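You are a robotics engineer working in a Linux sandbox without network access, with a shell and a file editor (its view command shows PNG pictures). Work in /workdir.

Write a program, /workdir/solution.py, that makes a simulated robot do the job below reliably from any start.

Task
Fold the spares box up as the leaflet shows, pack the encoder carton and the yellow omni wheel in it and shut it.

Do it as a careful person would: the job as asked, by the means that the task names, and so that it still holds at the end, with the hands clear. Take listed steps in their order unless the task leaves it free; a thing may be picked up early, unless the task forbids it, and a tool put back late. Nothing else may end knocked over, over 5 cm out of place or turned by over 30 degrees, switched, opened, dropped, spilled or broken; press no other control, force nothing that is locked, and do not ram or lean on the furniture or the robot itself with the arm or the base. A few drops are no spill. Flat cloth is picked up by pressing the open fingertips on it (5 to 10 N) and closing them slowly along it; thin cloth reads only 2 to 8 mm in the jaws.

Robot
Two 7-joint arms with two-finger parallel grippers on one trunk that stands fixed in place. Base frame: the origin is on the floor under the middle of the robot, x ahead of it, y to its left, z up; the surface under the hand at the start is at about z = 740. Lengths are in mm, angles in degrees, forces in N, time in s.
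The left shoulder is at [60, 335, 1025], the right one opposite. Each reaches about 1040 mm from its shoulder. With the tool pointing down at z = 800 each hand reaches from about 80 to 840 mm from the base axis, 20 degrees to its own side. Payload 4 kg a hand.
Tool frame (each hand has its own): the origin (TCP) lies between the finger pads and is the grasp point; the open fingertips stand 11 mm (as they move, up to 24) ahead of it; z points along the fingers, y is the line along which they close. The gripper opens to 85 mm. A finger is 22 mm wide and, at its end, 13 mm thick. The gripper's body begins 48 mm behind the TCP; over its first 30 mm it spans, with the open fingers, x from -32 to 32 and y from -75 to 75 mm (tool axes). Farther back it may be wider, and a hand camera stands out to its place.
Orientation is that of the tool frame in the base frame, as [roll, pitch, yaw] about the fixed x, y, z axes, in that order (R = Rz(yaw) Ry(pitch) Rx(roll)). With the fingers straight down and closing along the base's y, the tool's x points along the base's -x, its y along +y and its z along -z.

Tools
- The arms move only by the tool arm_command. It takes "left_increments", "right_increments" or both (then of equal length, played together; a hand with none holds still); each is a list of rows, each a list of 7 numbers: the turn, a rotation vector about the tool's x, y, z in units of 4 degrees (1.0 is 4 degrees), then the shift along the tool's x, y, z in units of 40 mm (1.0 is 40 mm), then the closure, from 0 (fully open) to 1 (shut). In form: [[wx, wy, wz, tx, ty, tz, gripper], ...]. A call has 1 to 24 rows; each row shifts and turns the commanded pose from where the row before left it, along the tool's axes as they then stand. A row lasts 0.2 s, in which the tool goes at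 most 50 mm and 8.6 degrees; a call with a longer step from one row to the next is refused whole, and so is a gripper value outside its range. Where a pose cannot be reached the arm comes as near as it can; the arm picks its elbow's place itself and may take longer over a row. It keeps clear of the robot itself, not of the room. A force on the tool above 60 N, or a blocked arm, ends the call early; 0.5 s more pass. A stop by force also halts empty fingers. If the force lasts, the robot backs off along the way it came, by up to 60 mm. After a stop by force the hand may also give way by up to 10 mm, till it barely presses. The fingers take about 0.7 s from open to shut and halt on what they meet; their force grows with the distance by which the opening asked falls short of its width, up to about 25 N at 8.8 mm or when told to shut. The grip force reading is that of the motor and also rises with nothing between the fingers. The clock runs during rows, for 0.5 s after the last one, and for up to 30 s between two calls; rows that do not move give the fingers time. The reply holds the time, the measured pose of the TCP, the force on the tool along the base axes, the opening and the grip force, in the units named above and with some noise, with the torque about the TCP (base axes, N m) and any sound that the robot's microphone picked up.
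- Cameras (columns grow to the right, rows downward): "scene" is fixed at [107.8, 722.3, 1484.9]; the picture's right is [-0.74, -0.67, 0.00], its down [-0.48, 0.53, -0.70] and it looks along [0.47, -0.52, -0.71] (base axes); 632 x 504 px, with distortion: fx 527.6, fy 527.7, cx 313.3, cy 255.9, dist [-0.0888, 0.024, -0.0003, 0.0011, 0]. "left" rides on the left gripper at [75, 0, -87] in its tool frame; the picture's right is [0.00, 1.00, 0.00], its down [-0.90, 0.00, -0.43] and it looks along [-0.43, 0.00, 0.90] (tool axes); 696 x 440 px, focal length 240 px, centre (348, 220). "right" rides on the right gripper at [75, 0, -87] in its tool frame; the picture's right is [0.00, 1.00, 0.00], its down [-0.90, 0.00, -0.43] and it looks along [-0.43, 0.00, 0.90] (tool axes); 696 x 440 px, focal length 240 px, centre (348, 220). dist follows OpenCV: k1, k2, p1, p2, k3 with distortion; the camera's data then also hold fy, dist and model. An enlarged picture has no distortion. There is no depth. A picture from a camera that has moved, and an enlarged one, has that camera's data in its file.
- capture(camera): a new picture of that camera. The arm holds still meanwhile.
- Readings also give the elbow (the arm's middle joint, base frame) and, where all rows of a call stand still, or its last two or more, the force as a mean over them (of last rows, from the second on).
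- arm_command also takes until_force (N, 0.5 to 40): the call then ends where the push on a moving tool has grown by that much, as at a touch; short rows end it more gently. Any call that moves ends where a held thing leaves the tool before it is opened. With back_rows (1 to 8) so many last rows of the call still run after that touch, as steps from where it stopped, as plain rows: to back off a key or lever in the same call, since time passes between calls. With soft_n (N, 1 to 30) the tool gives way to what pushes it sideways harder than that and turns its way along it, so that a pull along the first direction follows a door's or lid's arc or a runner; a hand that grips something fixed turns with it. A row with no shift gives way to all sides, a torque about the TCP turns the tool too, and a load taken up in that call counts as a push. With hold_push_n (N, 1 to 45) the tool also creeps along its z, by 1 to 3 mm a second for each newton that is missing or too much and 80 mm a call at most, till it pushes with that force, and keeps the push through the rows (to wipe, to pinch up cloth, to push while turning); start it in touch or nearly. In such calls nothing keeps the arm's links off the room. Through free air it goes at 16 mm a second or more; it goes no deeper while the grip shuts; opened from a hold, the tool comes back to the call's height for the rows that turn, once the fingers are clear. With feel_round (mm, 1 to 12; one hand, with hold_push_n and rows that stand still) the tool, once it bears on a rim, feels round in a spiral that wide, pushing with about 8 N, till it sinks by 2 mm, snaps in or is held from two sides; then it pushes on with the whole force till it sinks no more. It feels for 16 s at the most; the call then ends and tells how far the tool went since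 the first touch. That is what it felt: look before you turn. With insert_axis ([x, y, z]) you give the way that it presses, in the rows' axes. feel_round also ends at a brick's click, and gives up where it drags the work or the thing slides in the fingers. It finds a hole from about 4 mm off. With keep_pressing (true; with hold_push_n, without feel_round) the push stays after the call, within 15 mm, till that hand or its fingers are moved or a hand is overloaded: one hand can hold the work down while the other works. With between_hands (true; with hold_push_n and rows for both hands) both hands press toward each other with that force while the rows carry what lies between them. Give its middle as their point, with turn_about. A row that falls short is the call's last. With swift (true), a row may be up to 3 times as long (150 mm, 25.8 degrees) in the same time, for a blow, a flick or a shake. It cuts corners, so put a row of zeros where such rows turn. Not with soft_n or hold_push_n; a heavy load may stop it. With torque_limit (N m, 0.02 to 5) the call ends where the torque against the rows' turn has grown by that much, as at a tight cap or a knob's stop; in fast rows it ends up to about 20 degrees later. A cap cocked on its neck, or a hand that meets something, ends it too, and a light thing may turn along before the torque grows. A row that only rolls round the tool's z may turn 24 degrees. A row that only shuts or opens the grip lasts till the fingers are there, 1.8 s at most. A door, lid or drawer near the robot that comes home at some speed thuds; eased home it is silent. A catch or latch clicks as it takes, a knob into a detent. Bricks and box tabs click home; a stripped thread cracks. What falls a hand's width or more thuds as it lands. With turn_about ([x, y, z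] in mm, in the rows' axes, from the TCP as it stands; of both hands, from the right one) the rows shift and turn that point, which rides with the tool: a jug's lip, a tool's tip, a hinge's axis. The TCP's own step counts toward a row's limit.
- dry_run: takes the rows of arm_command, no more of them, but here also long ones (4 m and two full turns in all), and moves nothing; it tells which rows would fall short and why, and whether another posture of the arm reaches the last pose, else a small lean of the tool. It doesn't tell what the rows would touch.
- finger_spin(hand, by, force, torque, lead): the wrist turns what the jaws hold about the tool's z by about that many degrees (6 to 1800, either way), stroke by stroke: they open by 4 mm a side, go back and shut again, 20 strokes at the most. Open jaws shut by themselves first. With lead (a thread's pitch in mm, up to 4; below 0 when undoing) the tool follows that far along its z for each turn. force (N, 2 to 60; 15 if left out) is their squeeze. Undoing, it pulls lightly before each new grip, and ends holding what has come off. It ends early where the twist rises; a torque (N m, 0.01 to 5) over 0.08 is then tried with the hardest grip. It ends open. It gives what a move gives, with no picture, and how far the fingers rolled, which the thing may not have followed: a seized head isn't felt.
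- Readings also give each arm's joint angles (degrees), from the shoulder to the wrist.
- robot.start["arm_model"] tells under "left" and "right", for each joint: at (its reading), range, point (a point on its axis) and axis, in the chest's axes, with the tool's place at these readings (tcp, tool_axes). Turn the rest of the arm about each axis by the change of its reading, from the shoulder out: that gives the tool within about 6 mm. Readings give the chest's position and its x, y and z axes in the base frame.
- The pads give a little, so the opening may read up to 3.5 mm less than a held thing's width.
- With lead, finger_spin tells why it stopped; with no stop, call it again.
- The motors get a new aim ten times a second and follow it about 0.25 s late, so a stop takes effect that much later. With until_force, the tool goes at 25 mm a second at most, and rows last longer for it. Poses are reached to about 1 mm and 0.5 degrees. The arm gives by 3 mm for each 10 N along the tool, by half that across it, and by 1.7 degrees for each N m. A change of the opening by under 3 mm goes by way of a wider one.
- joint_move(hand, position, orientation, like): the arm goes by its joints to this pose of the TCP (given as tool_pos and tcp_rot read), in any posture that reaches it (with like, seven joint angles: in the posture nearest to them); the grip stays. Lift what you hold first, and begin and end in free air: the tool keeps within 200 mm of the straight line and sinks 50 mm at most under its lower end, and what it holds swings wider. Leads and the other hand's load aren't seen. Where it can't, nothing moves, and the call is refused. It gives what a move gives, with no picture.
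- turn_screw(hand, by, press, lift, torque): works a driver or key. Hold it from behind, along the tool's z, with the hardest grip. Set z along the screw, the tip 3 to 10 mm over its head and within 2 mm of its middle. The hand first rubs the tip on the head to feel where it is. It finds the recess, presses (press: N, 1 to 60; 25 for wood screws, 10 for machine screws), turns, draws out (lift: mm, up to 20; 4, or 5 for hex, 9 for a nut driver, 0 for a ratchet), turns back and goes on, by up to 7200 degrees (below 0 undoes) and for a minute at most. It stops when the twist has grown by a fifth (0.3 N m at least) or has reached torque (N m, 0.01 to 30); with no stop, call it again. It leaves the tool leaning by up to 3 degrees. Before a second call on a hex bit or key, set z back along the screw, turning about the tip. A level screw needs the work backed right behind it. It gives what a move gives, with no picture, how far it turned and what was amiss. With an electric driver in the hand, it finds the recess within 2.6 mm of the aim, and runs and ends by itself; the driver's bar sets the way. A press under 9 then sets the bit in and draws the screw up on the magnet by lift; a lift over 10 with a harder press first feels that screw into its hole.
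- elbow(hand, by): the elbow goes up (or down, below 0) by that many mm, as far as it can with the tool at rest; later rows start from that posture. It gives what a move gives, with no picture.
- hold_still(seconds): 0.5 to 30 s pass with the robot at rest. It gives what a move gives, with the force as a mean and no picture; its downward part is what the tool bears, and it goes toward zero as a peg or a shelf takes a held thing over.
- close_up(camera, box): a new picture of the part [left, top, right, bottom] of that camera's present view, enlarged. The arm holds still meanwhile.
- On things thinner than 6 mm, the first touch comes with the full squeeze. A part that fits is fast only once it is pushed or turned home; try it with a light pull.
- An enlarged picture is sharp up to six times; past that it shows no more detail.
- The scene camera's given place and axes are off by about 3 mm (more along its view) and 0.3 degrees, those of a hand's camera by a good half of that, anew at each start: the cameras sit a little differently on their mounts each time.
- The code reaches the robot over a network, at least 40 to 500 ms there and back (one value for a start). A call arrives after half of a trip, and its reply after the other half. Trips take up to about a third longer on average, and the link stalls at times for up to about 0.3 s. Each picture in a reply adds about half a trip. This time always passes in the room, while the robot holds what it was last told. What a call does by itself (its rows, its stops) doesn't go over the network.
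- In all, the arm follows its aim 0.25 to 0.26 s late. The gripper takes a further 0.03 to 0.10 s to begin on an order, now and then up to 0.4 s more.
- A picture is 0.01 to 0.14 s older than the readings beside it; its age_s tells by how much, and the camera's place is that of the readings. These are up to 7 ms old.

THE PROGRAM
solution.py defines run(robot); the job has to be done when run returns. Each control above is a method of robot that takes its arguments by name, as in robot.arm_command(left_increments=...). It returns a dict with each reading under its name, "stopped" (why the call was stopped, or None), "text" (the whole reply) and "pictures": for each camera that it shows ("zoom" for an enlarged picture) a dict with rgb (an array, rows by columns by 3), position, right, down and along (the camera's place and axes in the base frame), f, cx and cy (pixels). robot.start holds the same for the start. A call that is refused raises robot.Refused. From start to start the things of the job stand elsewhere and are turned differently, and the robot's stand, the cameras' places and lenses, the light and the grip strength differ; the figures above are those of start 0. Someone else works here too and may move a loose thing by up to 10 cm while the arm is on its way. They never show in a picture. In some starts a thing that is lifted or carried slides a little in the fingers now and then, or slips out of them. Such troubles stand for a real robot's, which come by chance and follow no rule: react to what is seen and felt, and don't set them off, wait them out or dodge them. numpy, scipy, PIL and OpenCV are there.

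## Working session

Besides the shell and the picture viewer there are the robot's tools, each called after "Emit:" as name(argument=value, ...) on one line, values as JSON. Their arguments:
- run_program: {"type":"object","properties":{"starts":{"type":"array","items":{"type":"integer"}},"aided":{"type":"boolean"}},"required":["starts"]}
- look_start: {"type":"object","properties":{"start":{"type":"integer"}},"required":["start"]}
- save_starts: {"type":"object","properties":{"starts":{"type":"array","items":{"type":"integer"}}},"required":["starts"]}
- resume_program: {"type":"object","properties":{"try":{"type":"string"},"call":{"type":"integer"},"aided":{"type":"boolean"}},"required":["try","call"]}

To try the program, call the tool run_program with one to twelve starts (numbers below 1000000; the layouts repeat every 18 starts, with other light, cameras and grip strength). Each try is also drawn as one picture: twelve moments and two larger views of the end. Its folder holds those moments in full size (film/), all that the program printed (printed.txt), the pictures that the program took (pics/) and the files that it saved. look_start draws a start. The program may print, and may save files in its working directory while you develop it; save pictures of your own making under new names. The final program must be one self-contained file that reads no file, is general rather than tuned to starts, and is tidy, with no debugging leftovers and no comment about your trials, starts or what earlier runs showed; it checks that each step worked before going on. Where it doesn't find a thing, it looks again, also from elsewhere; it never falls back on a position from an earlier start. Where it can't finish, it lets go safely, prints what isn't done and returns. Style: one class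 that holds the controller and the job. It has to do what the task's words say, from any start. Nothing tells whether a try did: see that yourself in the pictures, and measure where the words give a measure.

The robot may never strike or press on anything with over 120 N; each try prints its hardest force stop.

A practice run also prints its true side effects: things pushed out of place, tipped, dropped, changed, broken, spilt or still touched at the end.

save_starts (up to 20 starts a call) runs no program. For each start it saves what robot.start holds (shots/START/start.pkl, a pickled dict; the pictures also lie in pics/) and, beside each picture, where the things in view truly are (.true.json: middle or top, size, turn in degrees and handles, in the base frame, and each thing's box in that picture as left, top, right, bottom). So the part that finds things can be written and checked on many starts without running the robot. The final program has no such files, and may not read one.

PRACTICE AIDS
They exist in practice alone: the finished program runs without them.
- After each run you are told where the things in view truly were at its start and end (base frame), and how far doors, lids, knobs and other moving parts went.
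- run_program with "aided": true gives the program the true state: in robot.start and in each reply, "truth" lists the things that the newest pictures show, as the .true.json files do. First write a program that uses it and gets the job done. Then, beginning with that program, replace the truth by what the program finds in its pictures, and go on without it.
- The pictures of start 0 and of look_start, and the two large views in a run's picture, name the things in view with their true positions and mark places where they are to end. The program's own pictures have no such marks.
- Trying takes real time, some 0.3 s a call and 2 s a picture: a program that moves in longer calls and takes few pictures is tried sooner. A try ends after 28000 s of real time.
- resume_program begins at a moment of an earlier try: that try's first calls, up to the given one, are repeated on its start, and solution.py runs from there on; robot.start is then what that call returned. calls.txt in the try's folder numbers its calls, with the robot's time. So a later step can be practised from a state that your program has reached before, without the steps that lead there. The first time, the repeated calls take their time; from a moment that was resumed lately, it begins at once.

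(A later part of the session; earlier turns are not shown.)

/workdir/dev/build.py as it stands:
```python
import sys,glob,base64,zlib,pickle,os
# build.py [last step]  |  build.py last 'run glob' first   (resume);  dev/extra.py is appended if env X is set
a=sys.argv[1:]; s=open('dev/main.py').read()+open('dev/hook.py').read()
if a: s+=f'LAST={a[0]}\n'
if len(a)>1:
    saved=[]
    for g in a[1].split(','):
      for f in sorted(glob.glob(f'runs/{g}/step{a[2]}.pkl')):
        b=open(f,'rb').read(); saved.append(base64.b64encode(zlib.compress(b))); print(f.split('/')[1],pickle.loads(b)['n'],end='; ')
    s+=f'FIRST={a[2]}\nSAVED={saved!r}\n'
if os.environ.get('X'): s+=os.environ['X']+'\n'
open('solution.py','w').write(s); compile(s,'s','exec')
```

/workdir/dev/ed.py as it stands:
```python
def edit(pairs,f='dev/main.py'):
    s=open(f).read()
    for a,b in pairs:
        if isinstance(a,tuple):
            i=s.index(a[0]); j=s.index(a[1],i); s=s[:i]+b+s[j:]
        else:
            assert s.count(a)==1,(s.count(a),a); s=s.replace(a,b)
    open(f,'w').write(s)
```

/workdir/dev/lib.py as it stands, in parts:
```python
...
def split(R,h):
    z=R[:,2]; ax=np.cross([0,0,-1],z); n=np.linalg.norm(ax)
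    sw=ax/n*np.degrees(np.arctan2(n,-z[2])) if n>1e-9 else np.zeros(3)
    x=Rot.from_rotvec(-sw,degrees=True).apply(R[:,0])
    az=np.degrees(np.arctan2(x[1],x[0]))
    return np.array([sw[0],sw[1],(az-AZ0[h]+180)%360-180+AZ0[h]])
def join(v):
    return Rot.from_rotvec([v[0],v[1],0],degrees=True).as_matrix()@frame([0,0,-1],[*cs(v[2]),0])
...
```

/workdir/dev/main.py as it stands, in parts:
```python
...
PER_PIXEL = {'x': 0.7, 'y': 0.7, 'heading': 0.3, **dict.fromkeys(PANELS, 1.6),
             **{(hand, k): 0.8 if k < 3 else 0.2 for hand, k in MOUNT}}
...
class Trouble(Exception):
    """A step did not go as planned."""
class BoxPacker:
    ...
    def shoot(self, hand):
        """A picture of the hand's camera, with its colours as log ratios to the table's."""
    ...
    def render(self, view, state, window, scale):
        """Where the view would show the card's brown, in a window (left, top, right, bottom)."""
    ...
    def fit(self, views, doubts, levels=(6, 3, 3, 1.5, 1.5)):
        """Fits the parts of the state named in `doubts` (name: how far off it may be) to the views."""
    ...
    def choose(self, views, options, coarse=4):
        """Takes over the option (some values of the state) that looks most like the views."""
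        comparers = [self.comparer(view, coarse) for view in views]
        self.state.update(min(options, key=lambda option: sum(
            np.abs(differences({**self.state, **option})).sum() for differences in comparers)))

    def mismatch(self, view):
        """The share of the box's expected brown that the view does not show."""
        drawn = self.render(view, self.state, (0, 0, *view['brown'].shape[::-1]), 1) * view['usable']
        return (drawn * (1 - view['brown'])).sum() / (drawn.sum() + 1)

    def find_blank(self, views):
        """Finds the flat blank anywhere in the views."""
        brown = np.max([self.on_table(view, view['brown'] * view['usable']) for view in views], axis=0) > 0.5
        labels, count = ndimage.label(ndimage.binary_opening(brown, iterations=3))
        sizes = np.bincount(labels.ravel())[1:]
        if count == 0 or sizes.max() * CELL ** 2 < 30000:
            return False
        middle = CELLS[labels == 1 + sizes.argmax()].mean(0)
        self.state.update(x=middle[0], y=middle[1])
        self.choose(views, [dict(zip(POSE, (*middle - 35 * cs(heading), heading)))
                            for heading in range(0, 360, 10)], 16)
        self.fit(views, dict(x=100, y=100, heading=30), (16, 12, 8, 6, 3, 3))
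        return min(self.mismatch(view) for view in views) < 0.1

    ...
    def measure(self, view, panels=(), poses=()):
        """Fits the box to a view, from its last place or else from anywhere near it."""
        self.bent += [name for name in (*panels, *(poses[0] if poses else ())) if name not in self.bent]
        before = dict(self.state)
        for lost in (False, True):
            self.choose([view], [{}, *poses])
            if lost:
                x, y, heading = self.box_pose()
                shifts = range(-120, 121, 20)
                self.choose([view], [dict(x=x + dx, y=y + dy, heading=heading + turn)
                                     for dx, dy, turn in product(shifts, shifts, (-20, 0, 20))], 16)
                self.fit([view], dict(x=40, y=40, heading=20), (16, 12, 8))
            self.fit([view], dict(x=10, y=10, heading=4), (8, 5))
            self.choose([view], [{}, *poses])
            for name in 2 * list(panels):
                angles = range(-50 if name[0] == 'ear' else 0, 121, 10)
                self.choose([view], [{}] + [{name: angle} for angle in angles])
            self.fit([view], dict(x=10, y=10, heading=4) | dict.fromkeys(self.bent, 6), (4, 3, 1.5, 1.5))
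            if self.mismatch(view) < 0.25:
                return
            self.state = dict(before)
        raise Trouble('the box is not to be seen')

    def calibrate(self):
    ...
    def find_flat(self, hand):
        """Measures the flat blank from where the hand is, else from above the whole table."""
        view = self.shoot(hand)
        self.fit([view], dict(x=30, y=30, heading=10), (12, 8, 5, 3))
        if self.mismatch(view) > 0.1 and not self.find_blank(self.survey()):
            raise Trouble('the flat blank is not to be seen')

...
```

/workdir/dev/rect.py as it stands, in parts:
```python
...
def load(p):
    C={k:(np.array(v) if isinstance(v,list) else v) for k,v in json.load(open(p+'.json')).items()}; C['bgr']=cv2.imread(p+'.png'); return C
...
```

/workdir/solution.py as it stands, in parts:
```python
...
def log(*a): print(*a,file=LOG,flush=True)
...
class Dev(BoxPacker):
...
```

```bash
cd /workdir && cat dev/lib.py | head -40; cat > dev/mm.py <<'EOF'
# distribution of symmetric mismatch over stored looks
import sys,glob,pickle,json,re,os
exec(open('dev/main.py').read())
from PIL import Image
class R: pass
def mk(d,n):
    st=pickle.load(open(f'{d}/state{n:03d}.pkl','rb'))
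    b=BoxPacker.__new__(BoxPacker); vars(b).update(st)
    return b
for d in sys.argv[1:]:
    pics=sorted(f for f in os.listdir(d+'/pics') if f.endswith('.png') and 'scene' not in f)
    out=[]
    for sp in sorted(glob.glob(d+'/state*.pkl')):
        n=int(sp[-7:-4]); b=mk(d,n)
        c=[p for p in pics if int(p[:3])==n]
        if not c: out.append(f'{n}:?'); continue
        p=c[0]; hand=p[4:-4]; j=json.load(open(f'{d}/pics/{p[:-4]}.json'))
        j={k:(np.array(v) if isinstance(v,list) else v) for k,v in j.items()}; j['rgb']=np.array(Image.open(f'{d}/pics/{p}').convert('RGB'))
        b.call=lambda tool,camera:{'pictures':{camera:j}}
        v=b.shoot(hand)
        drawn=b.render(v,b.state,(0,0,696,440),1)
        near=cv2.dilate(drawn,np.ones((81,81)))*v['usable']
        out.append(f"{n}:{b.mismatch(v):.2f}/{(abs(drawn-v['brown'])*near).sum()/(drawn*v['usable']).sum():.2f}/{(abs(drawn-v['brown'])*v['usable']).sum()/(drawn*v['usable']).sum():.2f}")
    print(d,' '.join(out))
EOF
python3 dev/mm.py runs/054_start1 runs/054_start2 runs/057_start7 runs/057_start12 runs/057_start14
```

```text
import numpy as np, json, time, cv2
from scipy.spatial.transform import Rotation as Rot
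np.set_printoptions(precision=1, suppress=True, linewidth=200)
LOG=open('log.txt','w')
def log(*a): print(*a,file=LOG,flush=True)
def cs(a): return np.array([np.cos(np.radians(a)),np.sin(np.radians(a))])
def unit(v):
    v=np.asarray(v,float); return v/np.linalg.norm(v)
def frame(z, x):
    z=unit(z); x=np.asarray(x,float); x=unit(x-z*(x@z)); return np.column_stack([x,np.cross(z,x),z])
def tipz(w): return 11+np.sqrt(57.15**2-(w/2-5.2)**2)-np.sqrt(57.15**2-(42.6-5.2)**2)
AZ0={'left':-37.,'right':37.}; SIDE={'left':1,'right':-1}
def split(R,h):
    z=R[:,2]; ax=np.cross([0,0,-1],z); n=np.linalg.norm(ax)
    sw=ax/n*np.degrees(np.arctan2(n,-z[2])) if n>1e-9 else np.zeros(3)
    x=Rot.from_rotvec(-sw,degrees=True).apply(R[:,0])
    az=np.degrees(np.arctan2(x[1],x[0]))
    return np.array([sw[0],sw[1],(az-AZ0[h]+180)%360-180+AZ0[h]])
def join(v):
    return Rot.from_rotvec([v[0],v[1],0],degrees=True).as_matrix()@frame([0,0,-1],[*cs(v[2]),0])
STAY=(None,None,None)
class Short(Exception): pass
class Ctl:
    def __init__(s, robot):
        s.r=robot; s.last=dict(robot.start); s.cmd={}; s.w={}; s.T={}; s.scene=robot.start.get('pictures',{}).get('scene')
        s.take(robot.start)
        for h in ('left','right'):
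            s.sync(h); w=s.last[h+'_width']; s.w[h]=0. if w<2 else 85. if w>83 else w
    def sync(s,h): s.cmd[h]=s.pose(h)
    def take(s,r):
        s.last.update(r)
        for t in r.get('truth',[]) or []:
            t['t']=s.last.get('time'); s.T[t['name'].replace('spares box ','')]=t
        return r
    def pose(s,h):
        return np.array(s.last[h+'_tool_pos'],float), Rot.from_euler('xyz',s.last[h+'_tcp_rot'],degrees=True).as_matrix()
    def rows(s,h,poses):
        p,R=s.cmd[h]; out=[]
        for q,Q,w in poses:
            out.append([*(Rot.from_matrix(R.T@Q).as_rotvec(degrees=True)/4),*(R.T@(q-p)/40),np.clip(1-w/85.,0,1)]); p,R=q,Q
runs/054_start1 47:0.02/0.04/0.04 51:0.09/0.14/0.15 58:? 67:? 74:? 84:? 89:? 98:? 103:? 111:? 115:? 123:? 136:? 146:? 152:? 161:? 167:? 176:? 182:? 195:0.79/28.87/661.90 213:? 219:? 233:0.02/0.04/0.07 245:? 262:0.92/0.92/1.16 277:?
runs/054_start2 63:? 70:? 79:? 86:? 95:? 100:? 109:? 114:? 122:? 126:? 134:0.11/0.15/0.15 145:? 154:0.03/0.63/3.21 160:? 170:? 176:? 185:0.09/0.21/0.22 191:? 204:? 217:? 234:? 240:0.02/0.05/0.06 255:?
runs/057_start7 56:? 63:? 72:? 79:? 89:? 94:? 102:? 107:? 114:? 118:? 126:? 145:0.03/2.85/7.66 156:? 165:? 171:? 180:? 187:? 197:? 203:? 216:? 232:? 238:? 253:?
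runs/057_start12 33:? 40:? 49:? 56:? 65:? 70:? 79:? 84:? 92:? 96:? 104:? 117:? 126:? 132:? 141:? 148:? 157:? 163:? 176:? 192:? 198:? 213:?
runs/057_start14 58:? 65:? 74:? 81:? 91:? 96:? 105:? 110:? 118:? 122:? 130:0.10/0.15/0.15 147:? 156:? 162:? 171:? 178:0.06/0.19/0.20 187:? 193:? 206:? 222:0.05/1.19/26.41 228:0.37/1.19/2.63 243:?
```

```bash
cd /workdir && sed -n 1,14p runs/054_start1/calls.txt | cut -c1-200; ls runs/054_start1/pics | grep png | tr '\n' ' '; cat runs/054_start1/pics/008_left.json
```

```text
1 1.1 s arm_command
2 5.8 s joint_move
3 17.8 s joint_move
4 18.7 s arm_command
5 19.6 s arm_command
6 19.9 s capture
7 20.3 s capture
8 23.4 s arm_command
9 23.6 s capture
10 24.0 s capture
11 36.4 s arm_command
12 38.7 s arm_command
13 38.9 s capture
14 40.3 s arm_command
000_left.png 000_right.png 000_scene.png 008_left.png 009_right.png 012_left.png 013_right.png 017_right.png 031_right.png 035_right.png 044_right.png 047_left.png 048_right.png 050_left.png 051_right.png 061_right.png 066_right.png 076_right.png 087_right.png 095_right.png 107_right.png 113_right.png 124_left.png 130_left.png 139_right.png 144_right.png 153_right.png 168_right.png 179_left.png 186_left.png 195_left.png 202_left.png 212_left.png 218_left.png 233_right.png 237_left.png 239_left.png 252_left.png 258_left.png 262_right.png 273_right.png 286_right.png 305_right.png 321_right.png {"position": [449.8, 476.4, 1168.4], "right": [1.0, 0.0026, 0.0007], "down": [0.002, -0.9019, 0.4321], "along": [0.0018, -0.432, -0.9019], "f": 239.9, "cx": 348.0, "cy": 220.0, "age_s": 0.045}
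```

```bash
cd /workdir && python3 - <<'EOF'
s=open('dev/mm.py').read()
s=s.replace("    out=[]\n","    out=[]; pics=[p for p in pics if not p.startswith('000')]\n    caps=[int(l.split()[0]) for l in open(d+'/calls.txt') if 'capture' in l]; pm=dict(zip(caps,pics))\n")
s=s.replace("c=[p for p in pics if int(p[:3])==n]","c=[pm[n]] if n in pm else []")
open('dev/mm.py','w').write(s)
EOF
python3 dev/mm.py runs/054_start1 runs/054_start2 runs/057_start7 runs/057_start12 runs/057_start14 runs/057_start9 runs/057_start11
```

```text
runs/054_start1 47:0.04/0.04/0.05 51:0.02/0.03/0.03 58:0.04/0.05/0.06 67:0.02/0.03/0.03 74:0.04/0.05/0.06 84:0.04/0.04/0.04 89:0.03/0.03/0.04 98:0.01/0.02/0.02 103:0.02/0.02/0.02 111:0.03/0.03/0.04 115:0.02/0.04/0.04 123:0.03/0.03/0.04 136:0.03/0.05/0.06 146:0.00/0.01/0.01 152:0.01/0.02/0.05 161:0.00/0.01/0.01 167:0.01/0.03/0.07 176:0.02/0.02/0.02 182:0.02/0.03/0.03 195:0.02/0.03/0.06 213:0.03/0.04/0.06 219:0.03/0.05/0.07 233:0.04/0.05/0.09 245:0.03/0.19/0.22 262:0.02/0.85/2.56 277:0.02/0.85/2.63
runs/054_start2 63:0.02/0.03/0.03 70:0.04/0.04/0.05 79:0.02/0.03/0.03 86:0.04/0.04/0.05 95:0.03/0.03/0.03 100:0.03/0.04/0.04 109:0.02/0.03/0.03 114:0.01/0.02/0.02 122:0.02/0.03/0.04 126:0.02/0.06/0.06 134:0.02/0.02/0.02 145:0.03/0.04/0.05 154:0.00/0.01/0.01 160:0.02/0.02/0.06 170:0.00/0.01/0.01 176:0.02/0.02/0.07 185:0.01/0.01/0.01 191:0.02/0.03/0.03 204:0.02/0.03/0.04 217:0.01/0.02/0.02 234:0.04/0.05/0.07 240:0.04/0.05/0.08 255:0.03/0.05/0.06
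runs/057_start7 56:0.02/0.03/0.03 63:0.04/0.05/0.05 72:0.02/0.02/0.02 79:0.04/0.04/0.04 89:0.02/0.03/0.04 94:0.03/0.03/0.03 102:0.02/0.03/0.03 107:0.02/0.03/0.03 114:0.03/0.03/0.04 118:0.03/0.04/0.04 126:0.02/0.03/0.03 145:0.03/0.03/0.04 156:0.03/0.04/0.04 165:0.00/0.02/0.02 171:0.01/0.02/0.03 180:0.01/0.01/0.01 187:0.01/0.02/0.03 197:0.02/0.04/0.04 203:0.02/0.03/0.03 216:0.01/0.02/0.03 232:0.04/0.04/0.06 238:0.03/0.04/0.06 253:0.02/0.03/0.04
runs/057_start12 33:0.02/0.03/0.03 40:0.03/0.04/0.11 49:0.02/0.02/0.05 56:0.03/0.04/0.11 65:0.03/0.04/0.04 70:0.03/0.03/0.04 79:0.02/0.02/0.02 84:0.01/0.02/0.02 92:0.02/0.03/0.09 96:0.03/0.06/0.06 104:0.03/0.03/0.03 117:0.03/0.04/0.05 126:0.00/0.01/0.02 132:0.01/0.02/0.11 141:0.00/0.01/0.01 148:0.01/0.03/0.13 157:0.02/0.03/0.03 163:0.03/0.04/0.04 176:0.01/0.02/0.08 192:0.03/0.05/0.09 198:0.03/0.05/0.09 213:0.03/0.04/0.12
runs/057_start14 58:0.02/0.02/0.02 65:0.03/0.04/0.07 74:0.02/0.02/0.02 81:0.03/0.03/0.07 91:0.02/0.03/0.03 96:0.02/0.03/0.03 105:0.01/0.02/0.02 110:0.01/0.02/0.02 118:0.02/0.03/0.06 122:0.02/0.05/0.05 130:0.02/0.03/0.03 147:0.03/0.04/0.04 156:0.00/0.01/0.01 162:0.01/0.02/0.04 171:0.00/0.01/0.01 178:0.01/0.02/0.05 187:0.01/0.01/0.01 193:0.02/0.02/0.02 206:0.01/0.02/0.10 222:0.04/0.05/0.07 228:0.03/0.04/0.06 243:0.03/0.04/0.13
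runs/057_start9 54:0.02/0.03/0.03 61:0.04/0.04/0.08 70:0.02/0.03/0.03 77:0.04/0.04/0.07 87:0.02/0.03/0.03 92:0.02/0.03/0.04 100:0.02/0.02/0.02 105:0.02/0.02/0.02 112:0.02/0.03/0.07 116:0.02/0.05/0.05 124:0.02/0.03/0.03 139:0.03/0.04/0.04 148:0.00/0.01/0.01 154:0.01/0.02/0.05 164:0.00/0.01/0.01 171:0.01/0.03/0.07 180:0.01/0.02/0.02 186:0.02/0.03/0.03 200:0.01/0.02/0.04 215:0.02/0.04/0.07 221:0.02/0.05/0.07 236:0.03/0.04/0.07
runs/057_start11 56:0.02/0.03/0.03 63:0.04/0.05/0.05 72:0.02/0.02/0.02 79:0.04/0.05/0.05 89:0.03/0.03/0.03 94:0.03/0.03/0.03 103:0.02/0.03/0.03 108:0.02/0.03/0.03 115:0.03/0.03/0.03 119:0.02/0.05/0.05 127:0.03/0.03/0.03 141:0.04/0.04/0.04 156:0.03/0.04/0.04 165:0.01/0.02/0.02 171:0.02/0.03/0.05 180:0.01/0.02/0.02 187:0.02/0.02/0.05 197:0.02/0.02/0.02 203:0.02/0.03/0.04 216:0.02/0.02/0.02 231:0.03/0.03/0.04 237:0.03/0.03/0.04 253:0.04/0.04/0.05
```

```bash
cd /workdir && cat > /tmp/e.py <<'EOF'
import sys; sys.path.insert(0,'dev')
from ed import edit
edit([
(("    def mismatch(self, view):", "    def find_blank(self, views):"),
'''    def mismatch(self, view):
        """How much brown is missing or too much at and around the box, as a share of what is expected."""
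        drawn = self.render(view, self.state, (0, 0, *view['brown'].shape[::-1]), 1)
        near = cv2.dilate(drawn, np.ones((61, 61))) * view['usable']
        return ((abs(drawn - view['brown']) * near).sum() + 100) / ((drawn * near).sum() + 1)

'''),
('''        before = dict(self.state)
        for lost in (False, True):
            self.choose([view], [{}, *poses])
            if lost:
''','''        before, fits = dict(self.state), []
        for lost in (False, True):
            if lost:
'''),
('''            if self.mismatch(view) < 0.25:
                return
            self.state = dict(before)
        raise Trouble('the box is not to be seen')
''','''            fits.append((self.mismatch(view), dict(self.state)))
            if fits[-1][0] < 0.12:
                break
        mismatch, state = min(fits, key=lambda fit: fit[0])
        self.state = state if mismatch < 0.25 else before
        if mismatch >= 0.25:
            raise Trouble('the box is not to be seen')
'''),
("return min(self.mismatch(view) for view in views) < 0.1","return min(self.mismatch(view) for view in views) < 0.15"),
("if self.mismatch(view) > 0.1 and not","if self.mismatch(view) > 0.15 and not"),
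])
EOF
python3 /tmp/e.py && cat > dev/mm2.py <<'EOF'
import sys,glob,pickle,json,re,os
exec(open('dev/main.py').read())
from PIL import Image
def view(b,d,p):
    hand=p[4:-4]; j=json.load(open(f'{d}/pics/{p[:-4]}.json'))
    j={k:(np.array(v) if isinstance(v,list) else v) for k,v in j.items()}; j['rgb']=np.array(Image.open(f'{d}/pics/{p}').convert('RGB'))
    b.call=lambda tool,camera:{'pictures':{camera:j}}
    return b.shoot(hand)
if __name__=='__main__':
  for d in sys.argv[1:]:
    pics=sorted(f for f in os.listdir(d+'/pics') if f.endswith('.png') and 'scene' not in f and not f.startswith('000'))
    b=BoxPacker.__new__(BoxPacker); b.table=740.;b.table_colour={};b.flip=1;b.state=dict.fromkeys(PER_PIXEL,0.0)
    vs=[view(b,d,p) for p in pics[:4]]
    r=b.find_blank(vs); print(d,r,[round(float(b.mismatch(v)),2) for v in vs],flush=True)
EOF
python3 dev/mm2.py runs/054_start* runs/057_start* runs/059_start1[5-7]
```

```text
runs/054_start0 True [0.05, 0.09, 0.03, 0.06]
runs/054_start1 True [0.05, 0.07, 0.06, 0.06]
runs/054_start2 True [0.08, 0.05, 0.06, 0.03]
runs/054_start3 True [0.07, 0.07, 0.05, 0.06]
runs/054_start4 True [0.06, 0.08, 0.04, 0.06]
runs/054_start5 True [0.08, 0.08, 0.07, 0.07]
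runs/057_start10 True [0.06, 0.05, 0.05, 0.05]
runs/057_start11 True [0.11, 0.1, 0.09, 0.05]
runs/057_start12 True [0.07, 0.07, 0.06, 0.06]
runs/057_start13 True [0.05, 0.07, 0.03, 0.05]
runs/057_start14 True [0.06, 0.06, 0.04, 0.05]
runs/057_start7 True [0.08, 0.1, 0.05, 0.09]
runs/057_start8 True [0.06, 0.08, 0.07, 0.04]
runs/057_start9 True [0.05, 0.08, 0.03, 0.07]
runs/059_start15 True [0.06, 0.05, 0.06, 0.04]
runs/059_start16 True [0.06, 0.06, 0.05, 0.06]
runs/059_start17 True [0.07, 0.06, 0.05, 0.07]
```

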